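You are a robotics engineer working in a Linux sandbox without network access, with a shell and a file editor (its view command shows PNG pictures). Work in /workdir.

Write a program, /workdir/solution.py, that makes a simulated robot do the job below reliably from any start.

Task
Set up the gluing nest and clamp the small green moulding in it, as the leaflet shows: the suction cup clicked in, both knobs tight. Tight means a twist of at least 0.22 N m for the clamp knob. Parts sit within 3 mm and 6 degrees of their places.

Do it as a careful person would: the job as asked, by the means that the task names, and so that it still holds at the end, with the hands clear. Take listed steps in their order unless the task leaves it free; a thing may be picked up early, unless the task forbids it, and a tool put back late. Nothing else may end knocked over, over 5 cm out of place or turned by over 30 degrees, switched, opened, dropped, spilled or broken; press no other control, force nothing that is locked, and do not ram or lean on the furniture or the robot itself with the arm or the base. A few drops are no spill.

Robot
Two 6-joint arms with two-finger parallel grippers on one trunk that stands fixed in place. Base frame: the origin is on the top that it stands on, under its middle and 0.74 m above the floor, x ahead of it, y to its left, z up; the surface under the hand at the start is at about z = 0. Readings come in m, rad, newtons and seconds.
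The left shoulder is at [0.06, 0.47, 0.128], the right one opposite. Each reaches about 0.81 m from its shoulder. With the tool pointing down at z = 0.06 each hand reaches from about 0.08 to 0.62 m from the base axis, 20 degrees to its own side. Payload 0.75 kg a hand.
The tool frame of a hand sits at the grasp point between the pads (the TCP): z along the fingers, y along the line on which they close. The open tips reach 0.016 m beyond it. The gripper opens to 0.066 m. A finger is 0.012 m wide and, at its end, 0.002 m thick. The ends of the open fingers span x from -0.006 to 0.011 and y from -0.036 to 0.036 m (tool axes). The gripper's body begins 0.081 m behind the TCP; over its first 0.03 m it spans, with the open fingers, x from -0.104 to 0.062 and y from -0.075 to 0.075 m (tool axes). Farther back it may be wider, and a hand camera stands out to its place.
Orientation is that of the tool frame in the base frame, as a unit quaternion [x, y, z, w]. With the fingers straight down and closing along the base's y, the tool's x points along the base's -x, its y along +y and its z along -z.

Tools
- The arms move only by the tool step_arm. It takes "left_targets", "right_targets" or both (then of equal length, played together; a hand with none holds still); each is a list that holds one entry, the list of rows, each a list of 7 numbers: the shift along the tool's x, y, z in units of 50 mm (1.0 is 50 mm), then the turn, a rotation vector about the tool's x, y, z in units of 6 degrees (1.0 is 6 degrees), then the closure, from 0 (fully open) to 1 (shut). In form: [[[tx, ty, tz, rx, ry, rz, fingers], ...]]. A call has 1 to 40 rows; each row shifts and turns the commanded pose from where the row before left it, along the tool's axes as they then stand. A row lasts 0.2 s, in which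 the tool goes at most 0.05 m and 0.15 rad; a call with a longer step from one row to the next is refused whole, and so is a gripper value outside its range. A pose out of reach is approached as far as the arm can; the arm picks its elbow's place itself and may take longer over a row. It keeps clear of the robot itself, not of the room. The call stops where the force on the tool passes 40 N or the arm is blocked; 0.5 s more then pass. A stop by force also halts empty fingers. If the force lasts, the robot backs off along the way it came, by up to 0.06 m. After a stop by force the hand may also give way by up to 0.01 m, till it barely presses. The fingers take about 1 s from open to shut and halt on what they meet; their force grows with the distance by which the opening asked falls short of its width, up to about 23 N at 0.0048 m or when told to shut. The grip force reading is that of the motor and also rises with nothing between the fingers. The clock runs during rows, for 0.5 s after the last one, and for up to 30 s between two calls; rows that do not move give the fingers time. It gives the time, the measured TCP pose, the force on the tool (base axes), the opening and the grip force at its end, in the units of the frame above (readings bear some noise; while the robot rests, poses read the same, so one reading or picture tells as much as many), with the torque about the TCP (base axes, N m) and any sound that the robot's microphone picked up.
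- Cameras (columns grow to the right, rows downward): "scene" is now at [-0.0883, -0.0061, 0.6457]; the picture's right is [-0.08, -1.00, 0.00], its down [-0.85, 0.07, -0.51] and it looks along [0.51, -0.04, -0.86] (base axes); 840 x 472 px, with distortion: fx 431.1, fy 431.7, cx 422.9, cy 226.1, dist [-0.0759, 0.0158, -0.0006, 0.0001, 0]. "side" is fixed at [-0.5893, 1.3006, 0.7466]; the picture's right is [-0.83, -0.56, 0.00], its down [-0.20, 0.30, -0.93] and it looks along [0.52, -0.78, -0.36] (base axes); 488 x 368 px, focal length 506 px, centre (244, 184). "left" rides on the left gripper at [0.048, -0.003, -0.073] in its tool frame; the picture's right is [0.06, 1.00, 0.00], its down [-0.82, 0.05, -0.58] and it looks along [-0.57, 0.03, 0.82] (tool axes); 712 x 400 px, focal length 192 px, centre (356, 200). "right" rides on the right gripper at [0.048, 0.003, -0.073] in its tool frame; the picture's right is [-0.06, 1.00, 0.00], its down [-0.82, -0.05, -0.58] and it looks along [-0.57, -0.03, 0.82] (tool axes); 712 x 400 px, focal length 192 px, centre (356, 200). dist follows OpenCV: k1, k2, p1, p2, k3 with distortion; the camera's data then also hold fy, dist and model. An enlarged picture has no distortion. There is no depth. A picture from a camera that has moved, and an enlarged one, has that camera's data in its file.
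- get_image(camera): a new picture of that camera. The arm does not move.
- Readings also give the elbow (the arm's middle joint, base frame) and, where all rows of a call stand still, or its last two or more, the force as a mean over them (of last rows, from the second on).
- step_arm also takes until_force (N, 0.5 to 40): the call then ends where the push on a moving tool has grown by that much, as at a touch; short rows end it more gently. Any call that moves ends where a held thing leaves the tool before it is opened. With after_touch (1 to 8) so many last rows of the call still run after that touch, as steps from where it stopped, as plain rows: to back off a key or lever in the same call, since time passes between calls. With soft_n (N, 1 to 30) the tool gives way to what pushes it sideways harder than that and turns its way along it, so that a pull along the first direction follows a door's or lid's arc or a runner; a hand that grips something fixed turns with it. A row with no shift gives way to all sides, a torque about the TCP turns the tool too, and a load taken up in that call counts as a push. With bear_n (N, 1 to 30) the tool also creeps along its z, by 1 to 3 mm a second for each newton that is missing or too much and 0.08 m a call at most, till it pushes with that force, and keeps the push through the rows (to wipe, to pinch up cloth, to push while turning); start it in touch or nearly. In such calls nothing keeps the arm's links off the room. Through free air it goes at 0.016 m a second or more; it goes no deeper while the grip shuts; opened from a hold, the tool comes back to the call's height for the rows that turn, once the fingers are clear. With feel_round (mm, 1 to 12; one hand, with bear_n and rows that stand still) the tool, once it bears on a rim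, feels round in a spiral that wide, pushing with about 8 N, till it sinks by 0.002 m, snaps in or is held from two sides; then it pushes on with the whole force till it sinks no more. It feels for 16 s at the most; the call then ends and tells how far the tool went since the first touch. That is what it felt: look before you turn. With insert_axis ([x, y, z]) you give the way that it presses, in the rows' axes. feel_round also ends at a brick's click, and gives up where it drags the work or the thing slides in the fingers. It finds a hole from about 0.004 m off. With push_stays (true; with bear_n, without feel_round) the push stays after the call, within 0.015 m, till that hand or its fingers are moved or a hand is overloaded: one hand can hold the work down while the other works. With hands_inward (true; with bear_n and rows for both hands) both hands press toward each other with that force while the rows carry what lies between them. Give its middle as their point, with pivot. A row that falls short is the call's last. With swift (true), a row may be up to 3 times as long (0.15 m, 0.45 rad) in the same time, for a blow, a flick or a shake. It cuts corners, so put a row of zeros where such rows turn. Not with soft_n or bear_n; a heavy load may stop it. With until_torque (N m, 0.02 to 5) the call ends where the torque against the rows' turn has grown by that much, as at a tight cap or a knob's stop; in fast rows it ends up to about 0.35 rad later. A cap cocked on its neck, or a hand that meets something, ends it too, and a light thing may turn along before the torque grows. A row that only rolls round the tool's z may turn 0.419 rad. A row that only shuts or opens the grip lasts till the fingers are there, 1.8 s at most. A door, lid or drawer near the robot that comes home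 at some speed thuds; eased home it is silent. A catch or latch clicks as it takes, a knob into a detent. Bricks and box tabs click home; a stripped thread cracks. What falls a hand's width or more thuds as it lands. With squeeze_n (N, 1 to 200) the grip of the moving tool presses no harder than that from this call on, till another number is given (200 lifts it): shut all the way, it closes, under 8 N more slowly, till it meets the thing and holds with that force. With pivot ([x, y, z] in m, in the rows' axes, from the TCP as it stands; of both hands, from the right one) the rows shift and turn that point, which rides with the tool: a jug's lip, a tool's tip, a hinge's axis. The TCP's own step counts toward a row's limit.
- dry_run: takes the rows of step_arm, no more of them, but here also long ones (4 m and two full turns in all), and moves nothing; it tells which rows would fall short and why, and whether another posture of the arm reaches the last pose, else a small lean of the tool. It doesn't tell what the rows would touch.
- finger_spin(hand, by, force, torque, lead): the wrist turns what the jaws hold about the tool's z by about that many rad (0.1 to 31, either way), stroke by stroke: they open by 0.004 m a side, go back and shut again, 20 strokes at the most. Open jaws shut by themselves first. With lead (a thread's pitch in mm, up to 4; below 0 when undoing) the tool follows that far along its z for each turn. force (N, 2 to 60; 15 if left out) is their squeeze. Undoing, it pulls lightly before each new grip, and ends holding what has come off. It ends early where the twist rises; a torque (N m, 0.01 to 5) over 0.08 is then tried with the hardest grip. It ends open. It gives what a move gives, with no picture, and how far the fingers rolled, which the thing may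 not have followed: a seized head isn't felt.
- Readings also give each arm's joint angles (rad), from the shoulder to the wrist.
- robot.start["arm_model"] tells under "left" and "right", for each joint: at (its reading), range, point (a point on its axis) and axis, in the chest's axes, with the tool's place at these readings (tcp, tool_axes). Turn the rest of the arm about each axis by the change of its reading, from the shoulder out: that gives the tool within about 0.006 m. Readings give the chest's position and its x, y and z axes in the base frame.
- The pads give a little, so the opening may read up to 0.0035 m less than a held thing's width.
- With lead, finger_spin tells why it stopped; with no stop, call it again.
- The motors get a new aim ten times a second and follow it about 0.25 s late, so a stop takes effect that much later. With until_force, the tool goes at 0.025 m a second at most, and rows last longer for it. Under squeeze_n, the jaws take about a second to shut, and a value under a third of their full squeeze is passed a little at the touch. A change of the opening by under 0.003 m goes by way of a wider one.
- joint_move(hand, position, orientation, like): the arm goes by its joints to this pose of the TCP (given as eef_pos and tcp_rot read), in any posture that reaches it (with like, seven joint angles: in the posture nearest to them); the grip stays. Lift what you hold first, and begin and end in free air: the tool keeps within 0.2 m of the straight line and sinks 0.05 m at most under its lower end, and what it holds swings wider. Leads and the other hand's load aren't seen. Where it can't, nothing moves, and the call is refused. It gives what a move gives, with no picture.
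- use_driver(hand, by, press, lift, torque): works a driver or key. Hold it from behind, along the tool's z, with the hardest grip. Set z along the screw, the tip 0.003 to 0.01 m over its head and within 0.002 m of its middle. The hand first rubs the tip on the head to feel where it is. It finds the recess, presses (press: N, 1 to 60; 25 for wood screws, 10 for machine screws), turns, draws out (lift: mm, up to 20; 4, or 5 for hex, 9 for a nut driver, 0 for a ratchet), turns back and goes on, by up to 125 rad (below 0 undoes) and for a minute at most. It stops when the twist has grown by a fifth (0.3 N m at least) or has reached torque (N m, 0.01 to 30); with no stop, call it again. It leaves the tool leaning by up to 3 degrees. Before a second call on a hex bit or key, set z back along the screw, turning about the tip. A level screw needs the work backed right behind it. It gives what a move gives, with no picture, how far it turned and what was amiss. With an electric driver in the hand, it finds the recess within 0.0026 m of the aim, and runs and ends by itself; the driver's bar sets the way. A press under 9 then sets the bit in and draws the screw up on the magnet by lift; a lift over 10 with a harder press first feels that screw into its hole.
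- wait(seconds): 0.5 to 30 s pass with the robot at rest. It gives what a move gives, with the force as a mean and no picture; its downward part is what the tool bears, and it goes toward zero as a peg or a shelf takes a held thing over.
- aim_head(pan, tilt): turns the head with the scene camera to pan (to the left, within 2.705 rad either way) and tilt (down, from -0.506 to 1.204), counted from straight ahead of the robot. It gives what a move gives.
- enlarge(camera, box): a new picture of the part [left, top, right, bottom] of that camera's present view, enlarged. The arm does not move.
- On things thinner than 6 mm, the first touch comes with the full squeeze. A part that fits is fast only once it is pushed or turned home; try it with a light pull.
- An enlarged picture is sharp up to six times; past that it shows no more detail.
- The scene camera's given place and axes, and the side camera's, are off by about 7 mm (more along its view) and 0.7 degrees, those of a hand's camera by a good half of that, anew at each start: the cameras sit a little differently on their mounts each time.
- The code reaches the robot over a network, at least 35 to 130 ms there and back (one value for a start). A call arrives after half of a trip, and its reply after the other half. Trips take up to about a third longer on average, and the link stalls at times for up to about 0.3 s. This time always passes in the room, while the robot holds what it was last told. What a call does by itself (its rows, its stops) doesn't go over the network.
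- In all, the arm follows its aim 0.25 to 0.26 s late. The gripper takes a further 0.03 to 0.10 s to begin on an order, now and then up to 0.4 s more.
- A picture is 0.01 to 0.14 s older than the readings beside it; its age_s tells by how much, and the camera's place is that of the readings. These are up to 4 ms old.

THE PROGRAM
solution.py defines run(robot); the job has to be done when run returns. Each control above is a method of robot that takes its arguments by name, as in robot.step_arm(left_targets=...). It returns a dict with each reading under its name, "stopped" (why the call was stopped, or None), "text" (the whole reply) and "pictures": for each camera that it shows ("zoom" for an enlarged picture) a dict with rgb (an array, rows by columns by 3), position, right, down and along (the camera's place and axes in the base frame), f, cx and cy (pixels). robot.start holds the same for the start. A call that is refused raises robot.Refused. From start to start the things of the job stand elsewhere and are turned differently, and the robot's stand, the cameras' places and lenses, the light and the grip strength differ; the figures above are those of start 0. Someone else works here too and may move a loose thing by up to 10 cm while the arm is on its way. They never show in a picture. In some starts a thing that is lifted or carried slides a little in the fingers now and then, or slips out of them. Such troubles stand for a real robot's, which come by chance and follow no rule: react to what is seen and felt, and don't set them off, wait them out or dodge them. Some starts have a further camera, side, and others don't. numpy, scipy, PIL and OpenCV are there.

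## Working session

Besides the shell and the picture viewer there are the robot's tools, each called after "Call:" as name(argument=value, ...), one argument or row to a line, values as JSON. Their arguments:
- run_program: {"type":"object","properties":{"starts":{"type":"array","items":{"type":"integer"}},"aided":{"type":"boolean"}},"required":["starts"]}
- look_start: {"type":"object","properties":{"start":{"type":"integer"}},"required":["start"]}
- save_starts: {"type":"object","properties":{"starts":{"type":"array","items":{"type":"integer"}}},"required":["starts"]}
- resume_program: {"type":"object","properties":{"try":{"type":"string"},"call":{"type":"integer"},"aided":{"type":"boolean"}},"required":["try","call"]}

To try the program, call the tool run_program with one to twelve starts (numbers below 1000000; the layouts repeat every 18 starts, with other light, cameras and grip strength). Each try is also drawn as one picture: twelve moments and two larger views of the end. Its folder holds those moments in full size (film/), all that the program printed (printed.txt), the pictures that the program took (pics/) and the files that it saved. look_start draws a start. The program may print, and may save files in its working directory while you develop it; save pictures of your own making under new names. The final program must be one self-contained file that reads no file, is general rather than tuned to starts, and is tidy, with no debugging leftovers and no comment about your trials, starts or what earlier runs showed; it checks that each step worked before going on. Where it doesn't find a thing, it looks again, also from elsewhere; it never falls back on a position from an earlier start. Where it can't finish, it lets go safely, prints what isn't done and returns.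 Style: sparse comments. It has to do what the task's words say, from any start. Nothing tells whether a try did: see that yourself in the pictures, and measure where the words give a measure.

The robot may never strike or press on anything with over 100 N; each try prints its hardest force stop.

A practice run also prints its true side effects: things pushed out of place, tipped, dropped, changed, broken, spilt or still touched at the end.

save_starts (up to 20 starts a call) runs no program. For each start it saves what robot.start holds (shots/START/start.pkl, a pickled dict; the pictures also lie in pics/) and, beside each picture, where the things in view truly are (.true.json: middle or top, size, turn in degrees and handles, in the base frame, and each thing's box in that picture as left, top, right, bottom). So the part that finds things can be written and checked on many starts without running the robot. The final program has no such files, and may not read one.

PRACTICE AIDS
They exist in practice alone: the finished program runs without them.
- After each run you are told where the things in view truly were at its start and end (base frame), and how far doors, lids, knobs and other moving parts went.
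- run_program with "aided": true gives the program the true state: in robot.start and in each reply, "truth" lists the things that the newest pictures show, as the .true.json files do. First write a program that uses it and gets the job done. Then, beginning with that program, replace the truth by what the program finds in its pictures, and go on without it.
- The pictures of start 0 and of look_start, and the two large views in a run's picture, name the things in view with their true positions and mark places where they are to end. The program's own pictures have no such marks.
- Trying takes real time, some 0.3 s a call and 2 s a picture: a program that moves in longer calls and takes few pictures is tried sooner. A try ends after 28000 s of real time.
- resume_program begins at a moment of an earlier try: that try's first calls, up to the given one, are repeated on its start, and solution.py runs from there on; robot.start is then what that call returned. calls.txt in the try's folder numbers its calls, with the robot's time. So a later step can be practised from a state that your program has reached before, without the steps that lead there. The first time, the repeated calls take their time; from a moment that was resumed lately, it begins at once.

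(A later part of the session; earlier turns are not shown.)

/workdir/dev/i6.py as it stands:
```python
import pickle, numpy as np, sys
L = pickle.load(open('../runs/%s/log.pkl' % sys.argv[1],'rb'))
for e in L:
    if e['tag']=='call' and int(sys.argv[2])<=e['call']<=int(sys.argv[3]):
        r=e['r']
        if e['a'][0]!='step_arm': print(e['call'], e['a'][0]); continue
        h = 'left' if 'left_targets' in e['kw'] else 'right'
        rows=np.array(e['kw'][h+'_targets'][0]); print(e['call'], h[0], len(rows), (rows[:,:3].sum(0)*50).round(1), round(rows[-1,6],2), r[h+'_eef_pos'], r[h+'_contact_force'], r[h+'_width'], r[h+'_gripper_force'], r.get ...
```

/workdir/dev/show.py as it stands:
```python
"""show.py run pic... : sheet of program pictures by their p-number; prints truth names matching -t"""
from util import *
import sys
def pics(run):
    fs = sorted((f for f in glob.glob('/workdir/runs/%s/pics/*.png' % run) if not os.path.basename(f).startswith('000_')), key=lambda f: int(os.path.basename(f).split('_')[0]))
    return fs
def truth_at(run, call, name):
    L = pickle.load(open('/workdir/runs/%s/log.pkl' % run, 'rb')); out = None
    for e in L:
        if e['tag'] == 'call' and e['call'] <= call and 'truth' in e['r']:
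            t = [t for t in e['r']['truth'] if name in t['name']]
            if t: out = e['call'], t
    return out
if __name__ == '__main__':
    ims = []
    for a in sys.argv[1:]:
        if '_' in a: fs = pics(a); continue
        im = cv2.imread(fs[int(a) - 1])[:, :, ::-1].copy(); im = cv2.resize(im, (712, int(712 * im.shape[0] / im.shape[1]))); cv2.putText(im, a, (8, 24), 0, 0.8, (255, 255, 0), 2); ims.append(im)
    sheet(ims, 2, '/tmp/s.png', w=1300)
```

```bash
cd /workdir/dev; sed -n 28,48p ../runs/023_start14/say.txt | cut -c1-190; python3 i6.py 023_start14 58 74; echo; sed -n 76,92p ../runs/023_start18/say.txt | cut -c1-190; python3 i6.py 023_start18 116 128; for s in 13 16 24; do echo; n=$(grep -m1 "heard: snap" ../runs/023_start$s/say.txt | awk '{print substr($2,2)}'); python3 i6.py 023_start$s $((n-6)) $((n+4)); done
```

```text
  71.2 c41 p30   plate right 0.82 433 moved [0.15 0.14 0.21]
  75.5 c43 p31   plate right 0.83 696 moved [-0.24 -0.44 -0.53]
  75.5 c43 p31 PLAN suction cup left 0.02 from [470.81 109.28  21.74] direct tilt 0.15 open 42.00
  85.7 c46 p32   sight suction cup 1.00 50 [0.38 0.32] z -0.16 1.00
  93.3 c51 p32   width 24.70 of 26.00 miss [0.67 0.23]
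  97.1 c54 p33   in hand 0.98 47 [ 0.13 -0.02 -3.22 -0.1  -0.4  -0.  ] w 23.60
 101.6 c56 p34   plate left 0.84 426 moved [-0.01  0.18  0.11]
 101.6 c57 p35   in hand 0.92 45 [ 0.18  0.16  0.04 -0.15  0.14 -0.  ] w 23.60
 111.2 c63 p35   lower [ 0.56 -1.06  5.02] ang [-0.15  0.36  0.23] F 8.20
 114.1 c64 p35    TEXT step_arm heard: snap
 114.1 c64 p35   JIGGLE -4.34
 114.1 c64 p35   lower [-0.54  0.25 -4.34] ang [0.48 0.62 0.12] F 4.60
 115.5 c65 p35   lower [-0.19  0.06  0.55] ang [0.05 0.22 0.12] F 0.20
 115.5 c66 p36   in hand 0.98 49 [-0.18  0.06 -0.08 -0.37  0.   -0.  ] w 23.60
 115.5 c66 p36   placed 0.39 0.26
 116.8 c67 p36    TEXT step_arm heard: pop
 121.5 c71 p37   sight suction cup 0.98 49 [0.61 0.26] z 7.40 1.00
 121.5 c71 p37 PLAN rest block right 1.53 from [ 369.06 -135.38   16.19] direct tilt 19.96 open 56.00
 130.4 c74 p38   sight rest block 0.39 49 [22.17 90.72] z 20.14 -0.00
 130.4 c74 p38 TROUBLE advance the rest block is not where it was
 130.4 c74 p38 HUNT ['rest block'] [ 0.37 -0.14  0.03]
58 l 3 [-0.2 -0.6  8.6] 1.0 [0.3411, 0.0438, 0.0695] [0.5, -0.5, 0.6] 0.0236 21.5   
59 l 2 [-0.   1.3  4. ] 1.0 [0.3409, 0.0451, 0.0628] [-1.6, 1.5, 0.1] 0.0236 21.1   
60 l 4 [-3.7  0.8 -8.7] 1.0 [0.3427, 0.0426, 0.0697] [-2.2, 4.6, -0.9] 0.0236 20.9   
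61 l 4 [ 2.9 -0.6  6.9] 1.0 [0.3422, 0.044, 0.0626] [1.4, -2.0, 1.1] 0.0236 21.2   
62 l 4 [ -0.5   0.9 -21.8] 1.0 [0.3415, 0.0444, 0.0673] [3.6, -6.1, -1.2] 0.0236 21.1   
63 l 10 [ 1.8 -2.2 34.2] 1.0 [0.3423, 0.0428, 0.0588] [-0.3, -0.3, 8.2] 0.0236 21.1   
64 l 12 [0. 0. 0.] 1.0 [0.3414, 0.0436, 0.0494] [0.8, -2.5, 4.6] 0.0236 21.0 snap  
65 l 4 [ -2.9  -0.2 -16.1] 1.0 [0.3414, 0.0436, 0.0494] [3.5, -3.2, 0.2] 0.0236 21.4   
66 enlarge
67 l 3 [ 0.1  0.1 -0.5] 1.0 [0.3414, 0.0436, 0.0496] [2.4, -2.7, -1.1] 0.0236 21.1 pop  
68 l 4 [0. 0. 0.] 0.36 [0.3411, 0.0437, 0.0501] [1.5, -2.5, -1.9] 0.0414 0.0   
69 l 5 [ -2.4   1.3 -16.6] 0.36 [0.342, 0.0427, 0.0625] [0.1, 0.5, -3.2] 0.0414 0.0   
70 l 5 [  1.    2.2 -32.6] 0.36 [0.3415, 0.0441, 0.0958] [-1.1, -0.3, -2.1] 0.0414 0.0   
71 enlarge
72 l 20 [ 387.9  371.2 -113.2] 0.36 [0.2425, 0.5092, 0.2527] [3.0, 0.2, 1.0] 0.0414 0.0   
73 r 17 [-246.8  262.9  246. ] 0.15 [0.3626, -0.1398, 0.0812] [-2.8, -2.7, 0.9] 0.0559 0.1   
74 enlarge

 183.6 c104 p75 PLAN suction cup left 0.02 from [198.09 221.9   21.9 ] direct tilt 0.20 open 42.00
 202.2 c107 p76   sight suction cup 1.00 44 [0.91 0.23] z -0.54 1.00
 208.6 c111 p76   width 25.00 of 26.00 miss [0.39 1.2 ]
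 211.8 c114 p77   in hand 0.92 45 [-0.02 -0.16  0.21  0.08  0.04 -0.  ] w 25.00
 215.9 c116 p78   plate left 0.72 357 moved [-0.14  0.15  0.17]
 215.9 c117 p79   in hand 0.88 43 [ 0.19  0.1   0.25 -0.    0.49  0.  ] w 25.00
 221.1 c120 p79   lower [ 0.95 -2.65  5.98] ang [-0.39 -0.08  0.25] F 12.10
 224.1 c121 p79    TEXT step_arm heard: snap
 224.1 c121 p79   JIGGLE -4.66
 224.1 c121 p79   lower [-0.09 -0.1  -4.66] ang [0.2  0.   0.14] F 3.10
 225.5 c122 p79    TEXT step_arm heard: pop
 225.5 c122 p79   lower [ 0.17 -0.2   3.39] ang [-0.25 -0.23  0.15] F -0.20
 226.9 c123 p79   lower [-0.2  -0.1   1.24] ang [-0.68 -0.42  0.13] F 0.60
 226.9 c124 p80   in hand 0.98 47 [-0.02 -0.02 -0.06 -0.12 -0.33  0.  ] w 25.00
 226.9 c124 p80   placed 0.45 1.14
 233.9 c129 p81   sight suction cup 0.98 48 [1.15 0.11] z 8.05 1.00
 233.9 c129 p81 PLAN rest block right 0.56 from [386.26 -86.3   16.33] direct tilt 10.04 open 56.00
116 enlarge
117 enlarge
118 l 5 [ 2.9 -1.3  9.8] 1.0 [0.2923, 0.0005, 0.0737] [1.4, -2.2, 1.6] 0.025 22.9   
119 l 2 [ 0.1 -0.7  2.5] 1.0 [0.2922, 0.0002, 0.0719] [1.5, -2.9, 1.3] 0.025 23.3   
120 l 8 [ 0.7 -0.8 13.9] 1.0 [0.292, -0.002, 0.0657] [1.4, -2.5, 12.1] 0.025 22.9   
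121 l 12 [0. 0. 0.] 1.0 [0.2911, -0.0001, 0.055] [4.6, -6.2, 3.1] 0.025 22.9 snap  
122 l 4 [ -2.8   2.3 -16.7] 1.0 [0.2912, 0.0002, 0.0581] [2.7, -6.5, -0.2] 0.025 22.5 pop  
123 l 4 [ 1.2 -0.1  6.2] 1.0 [0.2906, 0.0006, 0.0559] [3.4, -6.6, 0.6] 0.025 23.4   
124 enlarge
125 l 3 [-0.6 -0.1 -7.2] 1.0 [0.2906, 0.0008, 0.0598] [2.5, -5.9, 0.0] 0.025 23.2   
126 l 4 [0. 0. 0.] 0.36 [0.2902, 0.0007, 0.0597] [0.8, -0.5, 1.1] 0.042 0.1   
127 l 5 [ -2.6   0.4 -19.7] 0.36 [0.2906, 0.0006, 0.0749] [-1.3, 0.8, -2.1] 0.042 0.2   
128 l 5 [ -0.6   0.9 -31.1] 0.36 [0.2902, 0.002, 0.1063] [-0.9, -0.2, -2.9] 0.042 0.0   

57 r 2 [0.  0.6 2.1] 1.0 [0.2901, 0.0014, 0.0678] [1.4, 2.3, 0.7] 0.0245 33.1   
58 r 2 [-0.3  0.4  0.7] 1.0 [0.2901, 0.0015, 0.0675] [-0.1, 0.5, 0.9] 0.0245 33.2   
59 r 7 [ 0.3 -0.1 14.2] 1.0 [0.2898, 0.0016, 0.0571] [1.3, 3.4, 1.9] 0.0245 32.5   
60 r 5 [-3.2  0.2  1.4] 1.0 [0.2899, 0.0021, 0.0535] [-0.9, -3.7, 2.4] 0.0245 32.2   
61 r 6 [1.1 1.3 1.4] 1.0 [0.2896, 0.0023, 0.0524] [-0.2, -0.2, 2.1] 0.0245 33.4   
62 enlarge
63 r 3 [ 0.1 -0.1  3. ] 1.0 [0.2897, 0.0022, 0.0515] [0.6, -0.8, 9.2] 0.0245 33.2 snap  
64 r 3 [-0.   0.  -5.6] 1.0 [0.2897, 0.0024, 0.0514] [0.6, 1.8, 6.6] 0.0245 33.1   
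65 r 4 [0. 0. 0.] 0.36 [0.2894, 0.0025, 0.0513] [1.1, 1.7, -0.5] 0.0425 0.1   
66 r 3 [ -0.5   0.5 -11.2] 0.36 [0.2885, 0.0014, 0.0584] [-2.3, -4.8, -1.4] 0.0425 0.0   
67 r 8 [ -3.5   2.4 -57.8] 0.36 [0.2884, 0.0038, 0.097] [-0.2, -0.2, -2.5] 0.0425 0.1   

80 l 2 [ 0.7 -0.7  1.1] 1.0 [0.2305, -0.0461, 0.0631] [-0.2, 1.6, 0.6] 0.0248 32.6   
81 l 4 [-4.3 -1.3 -3.1] 1.0 [0.23, -0.0466, 0.0643] [-0.6, 3.2, 0.6] 0.0248 31.9   
82 l 9 [13.7  2.  12.2] 1.0 [0.2299, -0.0482, 0.0583] [-0.7, 4.0, 7.7] 0.0248 32.1   
83 l 12 [0. 0. 0.] 1.0 [0.2304, -0.0476, 0.0498] [1.1, -2.3, 1.1] 0.0248 31.9   
84 l 5 [-12.5  -0.2 -10. ] 1.0 [0.2306, -0.0475, 0.0497] [0.7, -2.6, -1.4] 0.0248 31.8   
85 enlarge
86 l 3 [2.  0.1 2.3] 1.0 [0.2303, -0.0469, 0.0485] [-0.1, -4.8, -0.7] 0.0248 31.7 snap  
87 l 3 [-2.9 -0.1 -2.7] 1.0 [0.23, -0.0467, 0.0485] [1.8, -3.3, -6.0] 0.0248 31.8   
88 l 4 [0. 0. 0.] 0.36 [0.2297, -0.0476, 0.0492] [-0.7, -5.0, -1.6] 0.0419 0.0   
89 l 5 [-12.6  -3.2 -11.4] 0.36 [0.23, -0.049, 0.061] [-0.6, -0.5, -2.0] 0.0419 0.0   
90 l 5 [-20.9  -0.7 -25.7] 0.36 [0.2303, -0.0488, 0.0962] [0.9, 0.5, -1.4] 0.0419 0.0   

108 l 3 [ 6.3 -0.1  6.3] 1.0 [0.241, -0.0477, 0.0651] [-0.7, 0.3, 0.5] 0.0249 29.8   
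109 l 2 [2.5 0.5 2.2] 1.0 [0.2416, -0.0488, 0.0623] [0.4, -1.2, 0.5] 0.0249 30.7   
110 l 7 [ 8.5 -0.4  7.9] 1.0 [0.2417, -0.0483, 0.0518] [0.7, -0.5, 0.8] 0.0249 29.9   
111 l 5 [ 3.5 -0.1  3.5] 1.0 [0.2419, -0.0483, 0.0478] [0.6, 0.2, 2.1] 0.0249 29.8   
112 enlarge
113 l 3 [ 2.1 -0.   2.1] 1.0 [0.242, -0.0482, 0.0476] [0.6, 1.6, 5.2] 0.0249 30.1   
114 l 3 [ 2.1 -0.   2.1] 1.0 [0.2417, -0.048, 0.0467] [-0.8, 5.9, 8.9] 0.0249 29.9 snap  
115 l 3 [-4.8  0.2 -5. ] 1.0 [0.2417, -0.048, 0.0467] [-1.1, 3.0, 3.3] 0.0249 29.6   
116 l 4 [0. 0. 0.] 0.36 [0.2416, -0.048, 0.0467] [0.7, 0.4, -0.5] 0.042 0.1   
117 l 6 [-25.2   1.6 -24. ] 0.36 [0.2412, -0.0476, 0.0588] [2.2, -3.3, -0.9] 0.042 0.0   
118 l 7 [-25.9   3.9 -25.6] 0.36 [0.2414, -0.0483, 0.0924] [-0.5, -0.1, -2.4] 0.042 0.1   
```

```bash
cd /workdir; cat runs/023_start14/calls.txt | sed -n 60,72p | cut -c1-400; ls runs/023_start14; cat runs/023_start14/printed.txt
```

```text
60 105.8 s step_arm
61 107.2 s step_arm
62 108.6 s step_arm
63 111.2 s step_arm
64 114.1 s step_arm
65 115.5 s step_arm
66 115.6 s enlarge
67 116.8 s step_arm
68 118.4 s step_arm
69 120.0 s step_arm
70 121.5 s step_arm
71 121.6 s enlarge
72 126.5 s step_arm
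calls.txt
film
film.png
log.pkl
pics
printed.txt
say.txt
solution.py
```

```bash
cd /workdir/dev; sed -n 1,76p ../runs/023_start18/say.txt | cut -c1-150
```

```text
   5.2 c6 p3 room plate 0.96 846 [268.36  11.14  22.04] [273.12  11.78  20.  ]
   5.2 c7 p4 room rack 0.78 210 [408.61 280.4    0.81] [410.01 283.57   0.  ]
   5.2 c8 p5 room washer holder 0.73 112 [ 408.42 -209.28   -0.03] [ 407.66 -209.29    0.  ]
   5.2 c9 p6 room leaflet 0.89 107 [458.61  24.17   1.49] [464.  25.   0.]
   5.2 c11 p8 seed moulding [272. 356.] 0.79 0.84 329 [1.   0.53]
   5.2 c12 p9 seed knob [ 280. -548.] 0.97 0.75 132 [1.   0.36]
   5.2 c13 p10 seed knob [ 454. -308.] 0.97 0.74 128 [1.   0.76]
   5.2 c14 p11 seed strap [ 608. -386.] 0.75 0.96 160 [ 1.   -0.07]
   5.2 c15 p12 seed strap [ 332. -228.] 0.48 0.94 163 [1.   0.34]
   5.2 c16 p13 seed suction cup [216. 236.] 0.74 1.00 67 [1.   0.15]
   5.2 c17 p14 seed spacer [ 182. -336.] 0.72 0.84 97 [ 1.   -0.14]
   5.2 c18 p15 seed spacer [ 82. -64.] 0.52 0.83 95 [ 1.   -0.22]
   5.2 c19 p16 seed rest block [ 438. -448.] 0.94 0.82 138 [1.   0.12]
   5.2 c20 p17 seed rest block [408. -90.] 0.80 0.79 133 [1.   0.33]
   5.2 c21 p18 seed nest pin [332. 186.] 0.71 0.86 126 [1.   0.12]
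   5.2 c22 p19 seed nest pin [490. 330.] 0.51 0.83 134 [ 1.   -0.09]
   5.2 c23 p20 seed nest pin [ 414. -180.] 0.31 0.35 54 [ 1.   -0.11]
   5.2 c24 p21 seed nest pin [ 414. -248.] 0.31 0.65 34 [  0.74 -16.17]
   5.2 c25 p22 seed nest pin [396. 362.] 0.21 0.20 28 [1.   0.01]
   5.2 c26 p23 seed nest pin [398. 192.] 0.20 0.32 34 [-0.16 14.77]
   5.2 c27 p24 seed nest pin [394. 264.] 0.18 0.44 25 [-0.16 15.03]
   5.2 c28 p25 seed nest pin [434. 384.] 0.18 0.21 35 [-0.16 35.4 ]
   5.2 c29 p26 holder 1 0.78 104 [ -0.7  -24.91  23.84] 1.00
   5.2 c29 p26 holder 1 0.80 105 [-0.72 25.12 23.79] 1.00
   5.2 c30 p27   tips left 0.99 74
  37.9 c33 p28   plate left 0.72 511 moved [-21.51   7.92  -1.64]
  37.9 c33 p28 TROUBLE travel out of the left arm's reach
  37.9 c33 p28 TROUBLE travel out of the left arm's reach
  44.5 c35 p29   plate left 0.68 389 moved [-2.69 -1.29  0.66]
  49.9 c37 p30   plate left 0.64 357 moved [-0.52  0.44 -0.84]
  55.1 c39 p31   plate left 0.65 522 moved [0.17 0.06 0.26]
  55.1 c40 p32   tips right 0.94 80
  66.5 c43 p33   plate right 0.82 628 moved [-21.6   15.32   0.93]
  70.9 c45 p34   plate right 0.90 336 moved [-3.3  -1.24 -1.15]
  75.3 c47 p35   plate right 0.82 568 moved [-0.02  0.18 -0.02]
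  80.5 c49 p36   plate right 0.85 526 moved [0.08 0.17 0.26]
  80.5 c49 p36 HUNT ['nest pin'] [0.56 0.28 0.02]
  89.8 c52 p37 HUNT ['nest pin'] [ 0.56 -0.24  0.02]
  97.3 c56 p39 seed nest pin [ 400. -252.] 0.15 0.40 37 [-0.13 13.94]
  97.3 c57 p40 seed nest pin [ 394. -162.] 0.09 0.56 66 [-0.14 25.7 ]
  97.3 c57 p40 HUNT ['nest pin'] [ 0.37 -0.18  0.03]
 106.9 c59 p41 HUNT ['nest pin'] [0.42 0.29 0.02]
 113.5 c62 p42 HUNT ['nest pin'] [0.42 0.01 0.02]
 117.2 c65 p44 seed nest pin [ 604. -580.] 0.56 0.16 18 [-0.16 14.66]
 117.2 c66 p45 seed nest pin [ 562. -580.] 0.52 0.13 16 [-0.17 14.52]
 117.2 c67 p46 seed nest pin [ 524. -582.] 0.39 0.17 21 [-0.18 15.58]
 117.2 c68 p47 seed nest pin [ 464. -582.] 0.36 0.18 15 [-0.16 14.89]
 117.2 c69 p48 seed nest pin [ 384. -582.] 0.34 0.15 12 [-0.16 14.8 ]
 117.2 c70 p49 seed nest pin [ 346. -584.] 0.28 0.23 29 [-0.16 15.17]
 117.2 c70 p49 HUNT ['nest pin'] [ 0.42 -0.27  0.02]
 133.3 c74 p51 seed nest pin [ 652. -582.] 0.29 0.16 20 [-0.16 14.6 ]
 133.3 c75 p52 seed nest pin [ 608. -584.] 0.29 0.12 15 [-0.16 14.68]
 133.3 c76 p53 seed nest pin [ 548. -584.] 0.25 0.13 17 [-0.16 14.68]
 133.3 c77 p54 seed nest pin [ 510. -584.] 0.22 0.12 16 [-0.16 14.64]
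 133.3 c78 p55 seed nest pin [ 398. -166.] 0.18 0.45 64 [ 1.   -0.75]
 133.3 c79 p56 seed nest pin [ 470. -584.] 0.17 0.19 27 [-0.16 15.  ]
 133.3 c79 p56 HUNT ['nest pin'] [0.21 0.29 0.02]
 151.9 c83 p58 seed nest pin [ 370. -582.] 0.39 0.08 11 [-0.17 14.44]
 151.9 c84 p59 seed nest pin [ 410. -582.] 0.35 0.36 23 [-0.16 14.39]
 151.9 c85 p60 seed nest pin [ 330. -582.] 0.34 0.38 18 [-0.16 14.83]
 151.9 c86 p61 seed nest pin [ 492. -580.] 0.26 0.58 25 [-0.14 13.85]
 151.9 c87 p62 seed nest pin [288. -32.] 0.25 0.23 23 [-0.17 35.14]
 151.9 c88 p63 seed nest pin [300. -78.] 0.23 0.32 35 [-0.16 34.29]
 151.9 c88 p63 HUNT ['nest pin'] [0.21 0.01 0.02]
 164.2 c91 p65 seed nest pin [ 408. -174.] 0.24 0.23 29 [-0.16 14.59]
 164.2 c92 p66 seed nest pin [ 412. -252.] 0.19 0.28 31 [-0.16 26.65]
 164.2 c93 p67 seed nest pin [314.  54.] 0.14 0.53 76 [ 0.99 16.56]
 164.2 c93 p67 HUNT ['nest pin'] [0.31 0.06 0.03]
 175.6 c95 p68 HUNT ['nest pin'] [ 0.21 -0.27  0.02]
 183.6 c99 p70 seed nest pin [ 412. -246.] 0.28 0.43 43 [-0.17 14.81]
 183.6 c100 p71 seed nest pin [ 598. -584.] 0.23 0.13 22 [-0.17 14.92]
 183.6 c101 p72 seed nest pin [ 556. -584.] 0.22 0.13 22 [-0.17 14.9 ]
 183.6 c102 p73 seed nest pin [330. -10.] 0.21 0.32 28 [-0.16 34.41]
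 183.6 c103 p74 seed nest pin [ 636. -584.] 0.19 0.15 25 [-0.16 14.59]
 183.6 c104 p75 seed nest pin [ 512. -584.] 0.18 0.13 22 [-0.16 14.66]
 183.6 c104 p75 PLAN suction cup left 0.02 from [198.09 221.9   21.9 ] direct tilt 0.20 open 42.00
```

```bash
cd /workdir/dev; sed -n 150,310p ../runs/023_start18/say.txt | cut -c1-130 | grep -v -E "in hand|lower|plate (left|right)|width"
```

```text
 447.8 c241 p116 seed nest pin [ 400. -250.] 0.19 0.46 74 [-0.26 32.4 ]
 447.8 c242 p117 seed nest pin [ 396. -168.] 0.17 0.34 50 [-0.18 27.44]
 447.8 c242 p117 HUNT ['nest pin'] [ 0.56 -0.24  0.02]
 456.1 c244 p118 HUNT ['nest pin'] [0.42 0.01 0.02]
 464.4 c247 p119 HUNT ['nest pin'] [ 0.21 -0.27  0.02]
 475.8 c250 p120 HUNT ['nest pin'] [0.21 0.01 0.02]
 480.6 c252 p121 HUNT ['nest pin'] [0.42 0.29 0.02]
 488.6 c255 p122 HUNT ['nest pin'] [0.56 0.28 0.02]
 491.2 c257 p123 HUNT ['nest pin'] [0.21 0.29 0.02]
 496.5 c259 p124 TROUBLE advance no nest pin was found
 496.5 c259 p124 HUNT ['nest pin'] [ 0.4  -0.18  0.03]
 505.4 c263 p126 seed nest pin [ 396. -174.] 0.18 0.42 42 [-0.16 15.17]
 505.4 c264 p127 seed nest pin [ 342. -108.] 0.10 0.40 69 [-0.17 34.81]
 505.4 c264 p127 HUNT ['nest pin'] None
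 514.2 c267 p129 seed nest pin [ 404. -174.] 0.21 0.36 56 [ 1.   -0.19]
 514.2 c268 p130 seed nest pin [396. 356.] 0.20 0.42 19 [-0.17 14.77]
 514.2 c269 p131 seed nest pin [398. 194.] 0.20 0.37 36 [-0.16 14.75]
 514.2 c270 p132 seed nest pin [394. 266.] 0.18 0.38 21 [-0.17 14.89]
 514.2 c271 p133 seed nest pin [ 400. -248.] 0.17 0.41 40 [-0.17 14.94]
 514.2 c272 p134 seed nest pin [434. 384.] 0.17 0.51 23 [-0.16 14.75]
 514.2 c272 p134 HUNT ['nest pin'] [ 0.42 -0.27  0.02]
 527.9 c274 p135 HUNT ['nest pin'] [ 0.56 -0.24  0.02]
 529.9 c276 p136 HUNT ['nest pin'] [0.42 0.01 0.02]
 533.1 c278 p137 HUNT ['nest pin'] [ 0.21 -0.27  0.02]
 537.1 c280 p138 HUNT ['nest pin'] [0.21 0.01 0.02]
 541.4 c283 p140 seed nest pin [408. 194.] 0.24 0.55 30 [-0.16 14.71]
 541.4 c284 p141 seed nest pin [394. 250.] 0.16 0.34 36 [-0.17 14.96]
 541.4 c285 p142 seed nest pin [314.  68.] 0.11 0.27 40 [ 1.   19.54]
 541.4 c286 p143 seed nest pin [434. 196.] 0.11 0.60 28 [-0.17 14.56]
 541.4 c287 p144 seed nest pin [394. 220.] 0.11 0.39 24 [-0.16 14.41]
 541.4 c288 p145 seed nest pin [422. 288.] 0.10 0.32 46 [-0.16 35.42]
 541.4 c288 p145 HUNT ['nest pin'] [0.42 0.29 0.02]
 561.5 c292 p147 seed nest pin [400. 176.] 0.13 0.28 38 [-0.17 35.71]
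 561.5 c293 p148 seed nest pin [416. 310.] 0.11 0.32 35 [1.   0.57]
 561.5 c294 p149 seed nest pin [416. 200.] 0.09 0.27 37 [-0.17 35.66]
 561.5 c294 p149 HUNT ['nest pin'] [0.56 0.28 0.02]
 573.1 c296 p150 HUNT ['nest pin'] [0.21 0.29 0.02]
 576.7 c298 p151 TROUBLE advance no nest pin was found
 576.7 c298 p151 HUNT ['nest pin'] [ 0.4  -0.18  0.03]
 584.8 c301 p152 HUNT ['nest pin'] None
 588.6 c304 p154 seed nest pin [396. 340.] 0.21 0.31 26 [-0.17 14.91]
 588.6 c305 p155 seed nest pin [ 404. -174.] 0.20 0.48 45 [-0.16 14.72]
 588.6 c306 p156 seed nest pin [398. 194.] 0.20 0.37 36 [-0.17 14.94]
 588.6 c307 p157 seed nest pin [394. 238.] 0.19 0.25 34 [1.   0.06]
 588.6 c308 p158 seed nest pin [392. 288.] 0.18 0.37 44 [0.68 0.34]
 588.6 c309 p159 seed nest pin [ 400. -250.] 0.18 0.31 40 [-0.16 14.86]
 588.6 c309 p159 HUNT ['nest pin'] [ 0.42 -0.27  0.02]
 601.3 c312 p161 seed nest pin [ 400. -252.] 0.19 0.47 68 [0.01 8.71]
 601.3 c313 p162 seed nest pin [ 396. -166.] 0.17 0.44 38 [-0.17 13.62]
 601.3 c313 p162 HUNT ['nest pin'] [ 0.56 -0.24  0.02]
 609.1 c316 p164 seed nest pin [ 408. -256.] 0.17 0.56 53 [ 1.   10.96]
 609.1 c316 p164 HUNT ['nest pin'] [ 0.41 -0.23  0.03]
 616.1 c319 p166 seed nest pin [412. 208.] 0.30 0.37 31 [-0.17 15.22]
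 616.1 c320 p167 seed nest pin [ 412. -248.] 0.22 0.42 75 [-0.29 35.86]
 616.1 c321 p168 seed nest pin [208. 268.] 0.17 0.38 24 [ 1.   -0.23]
 616.1 c322 p169 seed nest pin [416. 444.] 0.16 0.32 37 [-0.2  35.99]
 616.1 c323 p170 seed nest pin [336. -92.] 0.12 0.40 34 [-0.17 34.78]
 616.1 c324 p171 seed nest pin [298.  96.] 0.12 0.23 26 [-0.16 34.64]
 616.1 c324 p171 HUNT ['nest pin'] [0.42 0.01 0.02]
 631.6 c326 p172 HUNT ['nest pin'] [ 0.21 -0.27  0.02]
 636.0 c328 p173 HUNT ['nest pin'] [0.21 0.01 0.02]
 643.2 c330 p174 HUNT ['nest pin'] [0.42 0.29 0.02]
 651.8 c333 p175 HUNT ['nest pin'] [0.56 0.28 0.02]
 653.8 c335 p176 HUNT ['nest pin'] [0.21 0.29 0.02]
 657.8 c337 p177 PLAN nest pin right 0.06 from [ 407.2  -234.58   39.61] direct tilt 1.35 open 30.30
 666.8 c340 p178   sight nest pin 0.37 54 [4.8  0.76] z 10.68 1.00
 666.8 c340 p178 TROUBLE advance the nest pin is not where it was
 666.8 c340 p178 HUNT ['nest pin'] [ 0.41 -0.23  0.03]
 673.7 c342 p179 HUNT ['nest pin'] None
 676.9 c345 p181 seed nest pin [ 402. -174.] 0.21 0.33 51 [ 1.   -0.19]
 676.9 c346 p182 seed nest pin [396. 354.] 0.21 0.46 23 [0.03 6.38]
 676.9 c347 p183 seed nest pin [398. 194.] 0.21 0.38 37 [-0.16 14.76]
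 676.9 c348 p184 seed nest pin [396. 236.] 0.18 0.41 17 [-0.16 14.89]
 676.9 c349 p185 seed nest pin [394. 284.] 0.18 0.43 46 [0.67 1.03]
 676.9 c350 p186 seed nest pin [434. 384.] 0.18 0.26 42 [ 0.03 29.28]
 676.9 c350 p186 HUNT ['nest pin'] [ 0.42 -0.27  0.02]
 689.4 c353 p188 seed nest pin [ 400. -248.] 0.22 0.44 43 [-0.16 14.34]
 689.4 c354 p189 seed nest pin [ 394. -170.] 0.15 0.54 50 [-0.25 13.76]
 689.4 c354 p189 HUNT ['nest pin'] [ 0.43 -0.18  0.03]
 698.9 c356 p190 HUNT ['nest pin'] [ 0.56 -0.24  0.02]
 703.9 c359 p192 seed nest pin [ 404. -254.] 0.17 0.59 58 [ 1.   10.53]
 703.9 c360 p193 seed nest pin [ 394. -162.] 0.11 0.34 34 [-0.16 14.77]
 703.9 c361 p194 seed nest pin [ 426. -168.] 0.10 0.53 63 [-0.21 16.  ]
 703.9 c361 p194 HUNT ['nest pin'] [ 0.21 -0.27  0.02]
 715.4 c364 p196 seed nest pin [524. 596.] 0.61 0.29 39 [-0.15 15.77]
 715.4 c365 p197 seed nest pin [562. 598.] 0.46 0.29 40 [-0.14 14.63]
 715.4 c366 p198 seed nest pin [464. 598.] 0.44 0.41 79 [-0.05 13.68]
 715.4 c367 p199 seed nest pin [494. 598.] 0.33 0.40 78 [-0.05 14.86]
 715.4 c368 p200 seed nest pin [402. 242.] 0.27 0.32 24 [-0.17 14.46]
 715.4 c369 p201 seed nest pin [404. 202.] 0.25 0.31 40 [-0.17 15.19]
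 715.4 c369 p201 HUNT ['nest pin'] [0.42 0.01 0.02]
 729.4 c371 p202 HUNT ['nest pin'] [0.21 0.01 0.02]
 732.3 c373 p203 HUNT ['nest pin'] [0.42 0.29 0.02]
 740.0 c376 p204 HUNT ['nest pin'] [0.56 0.28 0.02]
 741.9 c378 p205 HUNT ['nest pin'] [0.21 0.29 0.02]
 745.5 c380 p206 PLAN nest pin right 1.38 from [ 442.58 -170.22    9.85] [ 394.13 -424.48   14.78] tilt 12.40 open 30.30
 758.4 c383 p207   sight nest pin 0.53 71 [ 8.11 19.7 ] z 25.91 -0.53
 758.4 c383 p207 TROUBLE advance the nest pin lies otherwise than planned
 758.4 c383 p207 PLAN nest pin right 1.01 from [ 445.99 -162.91   10.73] [65.87 95.52 14.78] tilt 12.01 open 30.30
 771.9 c385 p208   sight nest pin 0.46 57 [ 6.62 35.05] z 2.97 0.05
 771.9 c385 p208 TROUBLE advance the nest pin is not where it was
 771.9 c385 p208 HUNT ['nest pin'] [ 0.45 -0.16  0.03]
 780.2 c388 p210 seed nest pin [436. 192.] 0.28 0.33 38 [-0.17 15.21]
 780.2 c389 p211 seed nest pin [ 400. -168.] 0.19 0.44 56 [1.   0.58]
 780.2 c390 p212 seed nest pin [ 394. -252.] 0.14 0.39 58 [-0.15 26.43]
 780.2 c391 p213 seed nest pin [ 494. -586.] 0.13 0.23 16 [-0.16 14.61]
 780.2 c392 p214 seed nest pin [356. -42.] 0.12 0.20 35 [-0.16 34.47]
 780.2 c393 p215 seed nest pin [358.  -2.] 0.11 0.20 21 [ 1.   -0.11]
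 780.2 c393 p215 HUNT ['nest pin'] None
 797.0 c396 p217 seed nest pin [ 402. -174.] 0.21 0.44 39 [-0.16 14.82]
 797.0 c397 p218 seed nest pin [398. 194.] 0.21 0.38 37 [-0.16 14.7 ]
 797.0 c398 p219 seed nest pin [396. 348.] 0.20 0.28 24 [-0.16 14.7 ]
 797.0 c399 p220 seed nest pin [394. 268.] 0.18 0.32 19 [-0.16 14.79]
 797.0 c400 p221 seed nest pin [ 400. -250.] 0.18 0.43 42 [-0.16 14.85]
 797.0 c401 p222 seed nest pin [434. 384.] 0.17 0.59 13 [-0.17 15.02]
 797.0 c401 p222 HUNT ['nest pin'] [ 0.42 -0.27  0.02]
 812.2 c404 p224 seed nest pin [ 646. -584.] 0.21 0.15 26 [-0.17 14.87]
 812.2 c405 p225 seed nest pin [ 554. -584.] 0.19 0.12 16 [-0.16 14.66]
 812.2 c406 p226 seed nest pin [ 602. -584.] 0.19 0.13 16 [-0.16 14.7 ]
 812.2 c407 p227 seed nest pin [ 400. -166.] 0.18 0.43 67 [-0.17 26.98]
 812.2 c408 p228 seed nest pin [ 296. -212.] 0.15 0.26 38 [ 1.   -0.84]
 812.2 c409 p229 seed nest pin [ 514. -586.] 0.14 0.12 18 [-0.16 14.97]
 812.2 c409 p229 HUNT ['nest pin'] [ 0.56 -0.24  0.02]
 825.4 c412 p231 seed nest pin [ 400. -168.] 0.18 0.36 52 [ 1.   11.69]
 825.4 c413 p232 seed nest pin [ 394. -254.] 0.13 0.45 58 [-0.13 25.25]
 825.4 c413 p232 HUNT ['nest pin'] [0.42 0.01 0.02]
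 833.2 c415 p233 HUNT ['nest pin'] [ 0.21 -0.27  0.02]
 837.5 c417 p234 HUNT ['nest pin'] [0.21 0.01 0.02]
 841.1 c420 p236 seed nest pin [404. 192.] 0.22 0.50 26 [-0.17 15.12]
 841.1 c421 p237 seed nest pin [258. 168.] 0.15 0.34 40 [ 1.   19.03]
 841.1 c422 p238 seed nest pin [ 260. -112.] 0.13 0.33 36 [ 1.   19.85]
 841.1 c423 p239 seed nest pin [394. 302.] 0.13 0.54 15 [-0.16 14.63]
 841.1 c424 p240 seed nest pin [392. 256.] 0.12 0.57 17 [-0.16 14.65]
 841.1 c425 p241 seed nest pin [346. 150.] 0.11 0.38 33 [ 0.74 -3.85]
 841.1 c425 p241 HUNT ['nest pin'] [0.42 0.29 0.02]
 863.6 c428 p242 HUNT ['nest pin'] [0.56 0.28 0.02]
 868.6 c431 p244 seed nest pin [632. 274.] 0.62 0.72 119 [1.   0.46]
 868.6 c431 p244 PLAN nest pin left 4.13 from [607.51 268.03  29.11] direct tilt 40.38 open 30.30
 875.6 c433 p245   sight nest pin 0.95 138 [1.28 0.68] z 1.66 1.00
 910.3 c451 p249   placed 1.28 0.43
 916.1 c455 p250   sight nest pin 0.87 126 [0.54 0.14] z 5.29 1.00
 916.1 c455 p250 PLAN moulding left 0.01 from [269.79 353.71  11.03] direct tilt 0.05 open 34.00
 922.3 c457 p251   sight moulding 0.78 256 [0.73 0.2 ] z 0.72 1.00
 945.0 c472 p254    TEXT step_arm heard: snap
 945.0 c473 p255   placed 0.56 0.33
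 951.1 c477 p256   sight moulding 0.88 250 [0.64 0.26] z 52.16 1.00
 951.1 c477 p256 PLAN spacer left 0.19 from [ 76.7  -61.16  17.27] direct tilt 0.36 open 36.00
```

```bash
cd /workdir/dev; python3 show.py 023_start18 7 37 122 150 205 243; grep -n "^class\|^def \|^[A-Z_]* =" ../src/d_models.py; sed -n '/LEAFLET/,+12p' ../src/d_models.py | head -60
```

```text
5:PLATE_TOP = 20 * MM
8:def plate_shape():
22:def turned_shape(profile, rims, flanks):
31:def pin_shape():
38:def cup_shape():
45:def spacer_shape():
50:def washer_shape():
55:def block_shape():
64:def strap_shape():
70:def moulding_shape():
79:def knob_shape():
91:def stand_shape(depth, width, height, screw):
99:def rack_shape():
106:def holder_shape():
113:def leaflet_shape():
123:def post_shape(half):
128:def keep_out_shape():
136:def finger_shape(side):
145:def palm_shape():
154:def fingertip_edges(opening):
166:FINGERS = {side: finger_shape(side) for side in (1, -1)}
167:WALL = Shape().box(0, 50, -900, 900, 0, 700, 2000).box(-68, 0, -900, 900, 238, 300, 2000).finish()
169:ARM_BASE = Shape().lathe(0, 0, [(108, 0), (108, 25), (75, 25), (75, 130)], 25).box(-200, 0, -60, 60, 0, 70, 40).finish()
170:PINCH = np.array([2.8, 0, 13]) * MM
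171:FULL_OPENING = 66 * MM
PLATE, RACK, HOLDER, LEAFLET, PALM = plate_shape(), rack_shape(), holder_shape(), leaflet_shape(), palm_shape()
FINGERS = {side: finger_shape(side) for side in (1, -1)}
WALL = Shape().box(0, 50, -900, 900, 0, 700, 2000).box(-68, 0, -900, 900, 238, 300, 2000).finish()
POST, KEEP_OUT = post_shape(20).lathe(0, 0, [(52, 0), (52, 42), (38, 42), (38, 92)], 20).finish(), keep_out_shape()
ARM_BASE = Shape().lathe(0, 0, [(108, 0), (108, 25), (75, 25), (75, 130)], 25).box(-200, 0, -60, 60, 0, 70, 40).finish()
PINCH = np.array([2.8, 0, 13]) * MM
FULL_OPENING = 66 * MM
```

View /tmp/s.png

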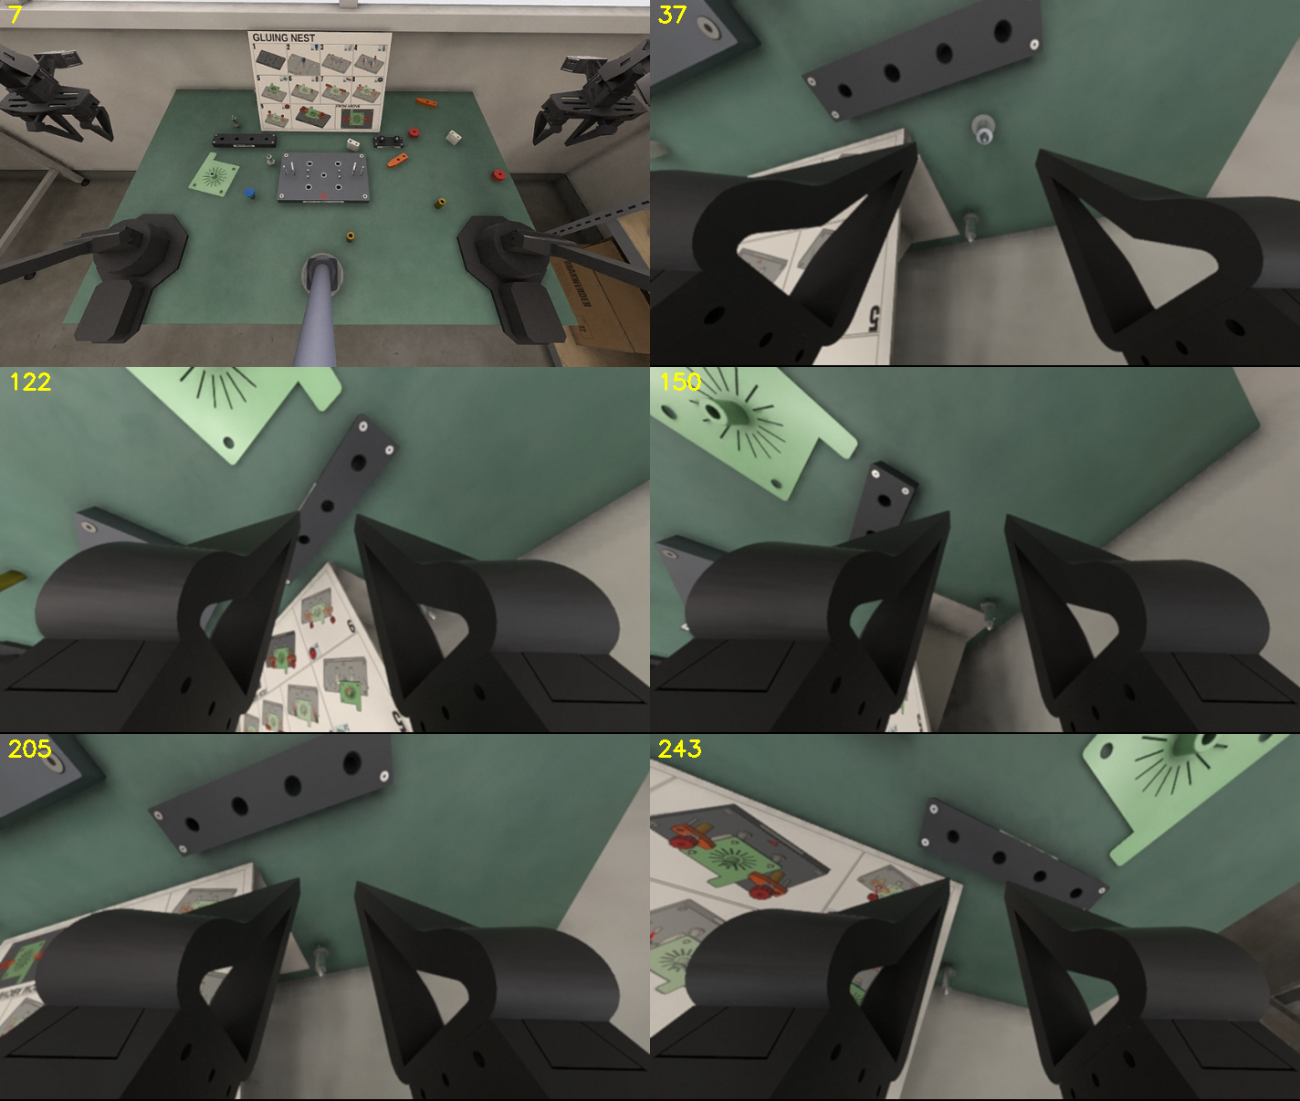

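```bash
cd /workdir; sed -n 88,171p src/d_models.py; cat dev/i4.py; cat dev/f1.py; cat dev/util.py
```

```text
    return s.flank(0, 0, (9, 1), (9, 8), 4).circle(0, 0, 0, 9).circle(0, 0, 0, 4.3).finish()


def stand_shape(depth, width, height, screw):
    poly = [(-depth, -width), (depth, -width), (depth, width), (-depth, width)]
    s = Shape().prism(poly, 0, height, 20).outline(poly, height, 3, 4).outline(poly, 0, 3, 8)
    for x, y in poly:
        s.circle(x - screw * np.sign(x), y - screw * np.sign(y), height + 0.5, 3.3, 12)
    return s


def rack_shape():
    s = stand_shape(22, 105, 19.7, 7)
    for y in (-75, -25, 25, 75):
        s.circle(0, y, 19.7, 6.5, 16)
    return s.finish()


def holder_shape():
    s = stand_shape(19.7, 49.7, 11.7, 6.7)
    for y in (-25, 25):
        s.lathe(0, y, [(7, 12), (7, 24), (3.5, 24), (3.5, 28)]).circle(0, y, 28, 2.7, 12)
    return s.finish()


def leaflet_shape():
    """The leaning card, with the origin in the middle of its foot; the room behind it counts as taken."""
    s = Shape().loft([(0, -210, 0), (200, -210, 0), (200, 210, 0), (0, 210, 0)],
                     [(135, -210, 265), (200, -210, 265), (200, 210, 265), (135, 210, 265)], 60)
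    s.line((0, -205, 1), (0, 205, 1), 60)
    for y in (-210, 210):
        s.line((2, y, 4), (70, y, 137), 30)
    return s.finish()


def post_shape(half):
    return Shape().loft(*([(x * half - back, y * half, z) for x, y in ((-1, -1), (1, -1), (1, 1), (-1, 1))]
                          for back, z in ((0, 85), (160, 530))), 40)


def keep_out_shape():
    """The room round its own body that the robot keeps its hands out of."""
    s = post_shape(30).lathe(0, 0, [(52, 0), (52, 88)], 200)
    for y in (470, -470):
        s.lathe(60, y, [(123, 0), (123, 89), (64, 89), (64, 130)], 200)
    return s.finish()


def finger_shape(side):
    """A finger in the tool frame, with the jaws shut."""
    sections = [(-2.2, 7.8, 0, 1.8, 16), (-22, 18.5, 5.6, 28, -40), (-30, 29, 7, 30, -55), (-24, 22, 7, 32, -81)]
    rings = [[(a, side * c, z), (b, side * c, z), (b, side * d, z), (a, side * d, z)] for a, b, c, d, z in sections]
    s = Shape().loft(rings[0], rings[1], 5).loft(rings[1], rings[2], 10).loft(rings[2], rings[3], 12)
    s.halo = 0.7 * MM
    return s.finish()


def palm_shape():
    s = Shape().box(-38, 32, -75, 75, -115, -81, 12).box(-38, 32, -26, 26, -215, -115, 20).box(41, 63, -13, 13, -94, -72, 10)
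    mount = [(-60, -108), (-96, -92), (-107, -120), (-77, -142), (-38, -137)]
    s.loft([(x, -23, z) for x, z in mount], [(x, 23, z) for x, z in mount], 12)
    s.lathe(0, 0, [(48, -240), (48, -160)], 15)
    s.halo = 2 * MM
    return s.finish()


def fingertip_edges(opening):
    s = Shape()
    for side in (1, -1):
        y = opening / MM / 2
        s.line((-1.2, side * y, 16), (6.8, side * y, 16), 8)
        for corner, slope, length in (((7.8, y + 1.8), (0.19, 0.47), 30), ((-2.2, y), (-0.355, 0.1), 45)):
            a, d = np.array([corner[0], side * corner[1], 16]), np.array([slope[0], side * slope[1], -1])
            s.line(a + d, a + d * length, 20)
    return s.box(0, 1, 0, 1, -90, -89).finish()


PLATE, RACK, HOLDER, LEAFLET, PALM = plate_shape(), rack_shape(), holder_shape(), leaflet_shape(), palm_shape()
FINGERS = {side: finger_shape(side) for side in (1, -1)}
WALL = Shape().box(0, 50, -900, 900, 0, 700, 2000).box(-68, 0, -900, 900, 238, 300, 2000).finish()
POST, KEEP_OUT = post_shape(20).lathe(0, 0, [(52, 0), (52, 42), (38, 42), (38, 92)], 20).finish(), keep_out_shape()
ARM_BASE = Shape().lathe(0, 0, [(108, 0), (108, 25), (75, 25), (75, 130)], 25).box(-200, 0, -60, 60, 0, 70, 40).finish()
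PINCH = np.array([2.8, 0, 13]) * MM
FULL_OPENING = 66 * MM
from f4 import *
from show import pics
import json
def view_of(run, p, cam):
    f = pics(run)[p - 1]; d = json.load(open(f[:-4] + '.json')); d['rgb'] = cv2.imread(f)[:, :, ::-1].copy()
    return View(d, cam)
if __name__ == '__main__':
    run = '018_start11'; L = pickle.load(open('../runs/%s/log.pkl' % run, 'rb'))
    for e in L:
        if e['tag'] == 'fit' and e['pic'] in (104, 110, 119):
            v = view_of(run, e['pic'], e['cam']); T = e['prior']
            plate = frame(T[:3, :3] * 0 + np.eye(3), T[:3, 3] - [0, 0.09 * (1 if e['pic'] == 104 else -1), 0])
            for k in range(4):
                f = fit_part(v, SPACER, T, [(PLATE, plate)], 4)
                print(e['pic'], round(f.share, 2), f.count, np.round((f.pose[:3, 3] - T[:3, 3]) * 1e3, 1))
from d1 import *
import sys, time
VERB = [True]
def say(*a):
    if VERB[0]: print(' '.join(np.array2string(np.asarray(x), precision=1, suppress_small=True) if isinstance(x, np.ndarray) else '%.2f' % x if isinstance(x, float) else str(x) for x in a))
import core; core.say = say; core.note = lambda *a, **k: None
class FakeHead:
    def __init__(s, start):
        P = tiles(start); s.wide = P[0]; s.mosaic = stitch(P); s.viewpoint = given_pose(P[0]); s.n = 0
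    def blockers(s): return []
    def look(s, centre=None, radius=None):
        s.n += 1
        if centre is None: return View(s.wide, s.viewpoint)
        m = s.mosaic; Q = apply(inv(s.viewpoint), centre); uv = m['f'] * Q[:2] / Q[2] + [m['cx'], m['cy']]
        half = max(m['f'] * radius * norm(Q) / Q[2] ** 2, 118) * np.array([1.77, 1]); a = np.maximum(uv - half, 0).astype(int); b = (uv + half).astype(int)
        return View(dict(rgb=m['rgb'][a[1]:b[1], a[0]:b[0]], f=m['f'], cx=m['cx'] - a[0], cy=m['cy'] - a[1]), s.viewpoint)
def compare(room, s):
    px, py = plate_xy(s); fix = frame(p=[px, py, PLATE_TOP]) @ inv(room.plate); out = []
    left = list(room.parts)
    for t in truth(s):
        kind = next((k for k, _ in STEPS if k.name in t['name']), None)
        if kind is None: continue
        c = [(norm(apply(fix @ p.pose, kind.shape.middle) - t['centre']), i) for i, p in enumerate(left) if p.kind is kind]
        if c and min(c)[0] < 0.02:
            p = left.pop(min(c)[1]); tilt = np.degrees(np.arccos(np.clip(p.pose[2, 2], -1, 1)))
            if kind.twins[1:]: tilt = min(tilt, 180 - tilt)
            if min(c)[0] > 0.005 or abs(tilt - t['tilt']) > 8: out.append('%s off %.0f mm tilt %.0f/%d' % (kind.name, min(c)[0] * 1e3, tilt, t['tilt']))
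        else: out.append('MISSED %s %s' % (kind.name, t['centre']))
    out += ['FALSE %s %s' % (p.kind.name, p.centre) for p in left]
    return out
if __name__ == '__main__':
    starts = [int(a) for a in sys.argv[1:]] or STARTS; VERB[0] = len(starts) < 3
    for s in starts:
        t0 = time.time(); head = FakeHead(s); room = find_room(head); find_parts(room, head)
        rel = lambda T: (inv(room.plate) @ T)[:2, 3] * 1e3
        print(s, 'secs %.0f pics %d' % (time.time() - t0, head.n), 'rack', rel(room.stands[1][1]).round(), 'holder', rel(room.holder).round(), 'leaf', rel(room.furniture[0][1]).round(), 'wall', rel(room.furniture[1][1]).round(), compare(room, s))
        pickle.dump(([T for _, T in room.stands], room.furniture[0][1], room.table, [(p.kind.name, p.pose) for p in room.parts]), open('room%d.pkl' % s, 'wb'))
import numpy as np, cv2, json, glob, pickle, os
from scipy.spatial.transform import Rotation as Rot
np.set_printoptions(precision=4, suppress=True, linewidth=170)
def load(f):
    f = f[:-4] if f.endswith('.png') else f
    p = json.load(open(f + '.json'))
    for k in ('position', 'right', 'down', 'along', 'dist'):
        if k in p: p[k] = np.array(p[k], float)
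    p['rgb'] = cv2.imread(f + '.png')[:, :, ::-1].copy()
    return p
def back(p, u, v, z):
    d = p['along'] + p['right'] * (u - p['cx']) / p['f'] + p['down'] * (v - p['cy']) / p['f']
    return p['position'] + d * (z - p['position'][2]) / d[2]
def sheet(ims, cols, name, w=None, scale=1.0):
    H = max(i.shape[0] for i in ims); W = max(i.shape[1] for i in ims)
    rows = (len(ims) + cols - 1) // cols
    m = np.zeros((rows * H, cols * W, 3), np.uint8)
    for k, i in enumerate(ims):
        if i.ndim == 2: i = np.dstack([i] * 3)
        m[k // cols * H:k // cols * H + i.shape[0], k % cols * W:k % cols * W + i.shape[1]] = i
    if w: scale = w / m.shape[1]
    if scale != 1: m = cv2.resize(m, None, fx=scale, fy=scale, interpolation=cv2.INTER_AREA)
    cv2.imwrite(name, m[:, :, ::-1])
def runlog(run):
    L = pickle.load(open(run + '/log.pkl', 'rb'))
    fs = sorted((f for f in glob.glob(run + '/pics/*.png') if not os.path.basename(f).startswith('000_')), key=lambda f: int(os.path.basename(f).split('_')[0]))
    pe = [e for e in L if e['name'] in ('get_image', 'enlarge')]
    if len(fs) != len(pe): print('count mismatch', len(fs), len(pe))
    for e, f in zip(pe, fs): e['file'] = f
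    return L
```

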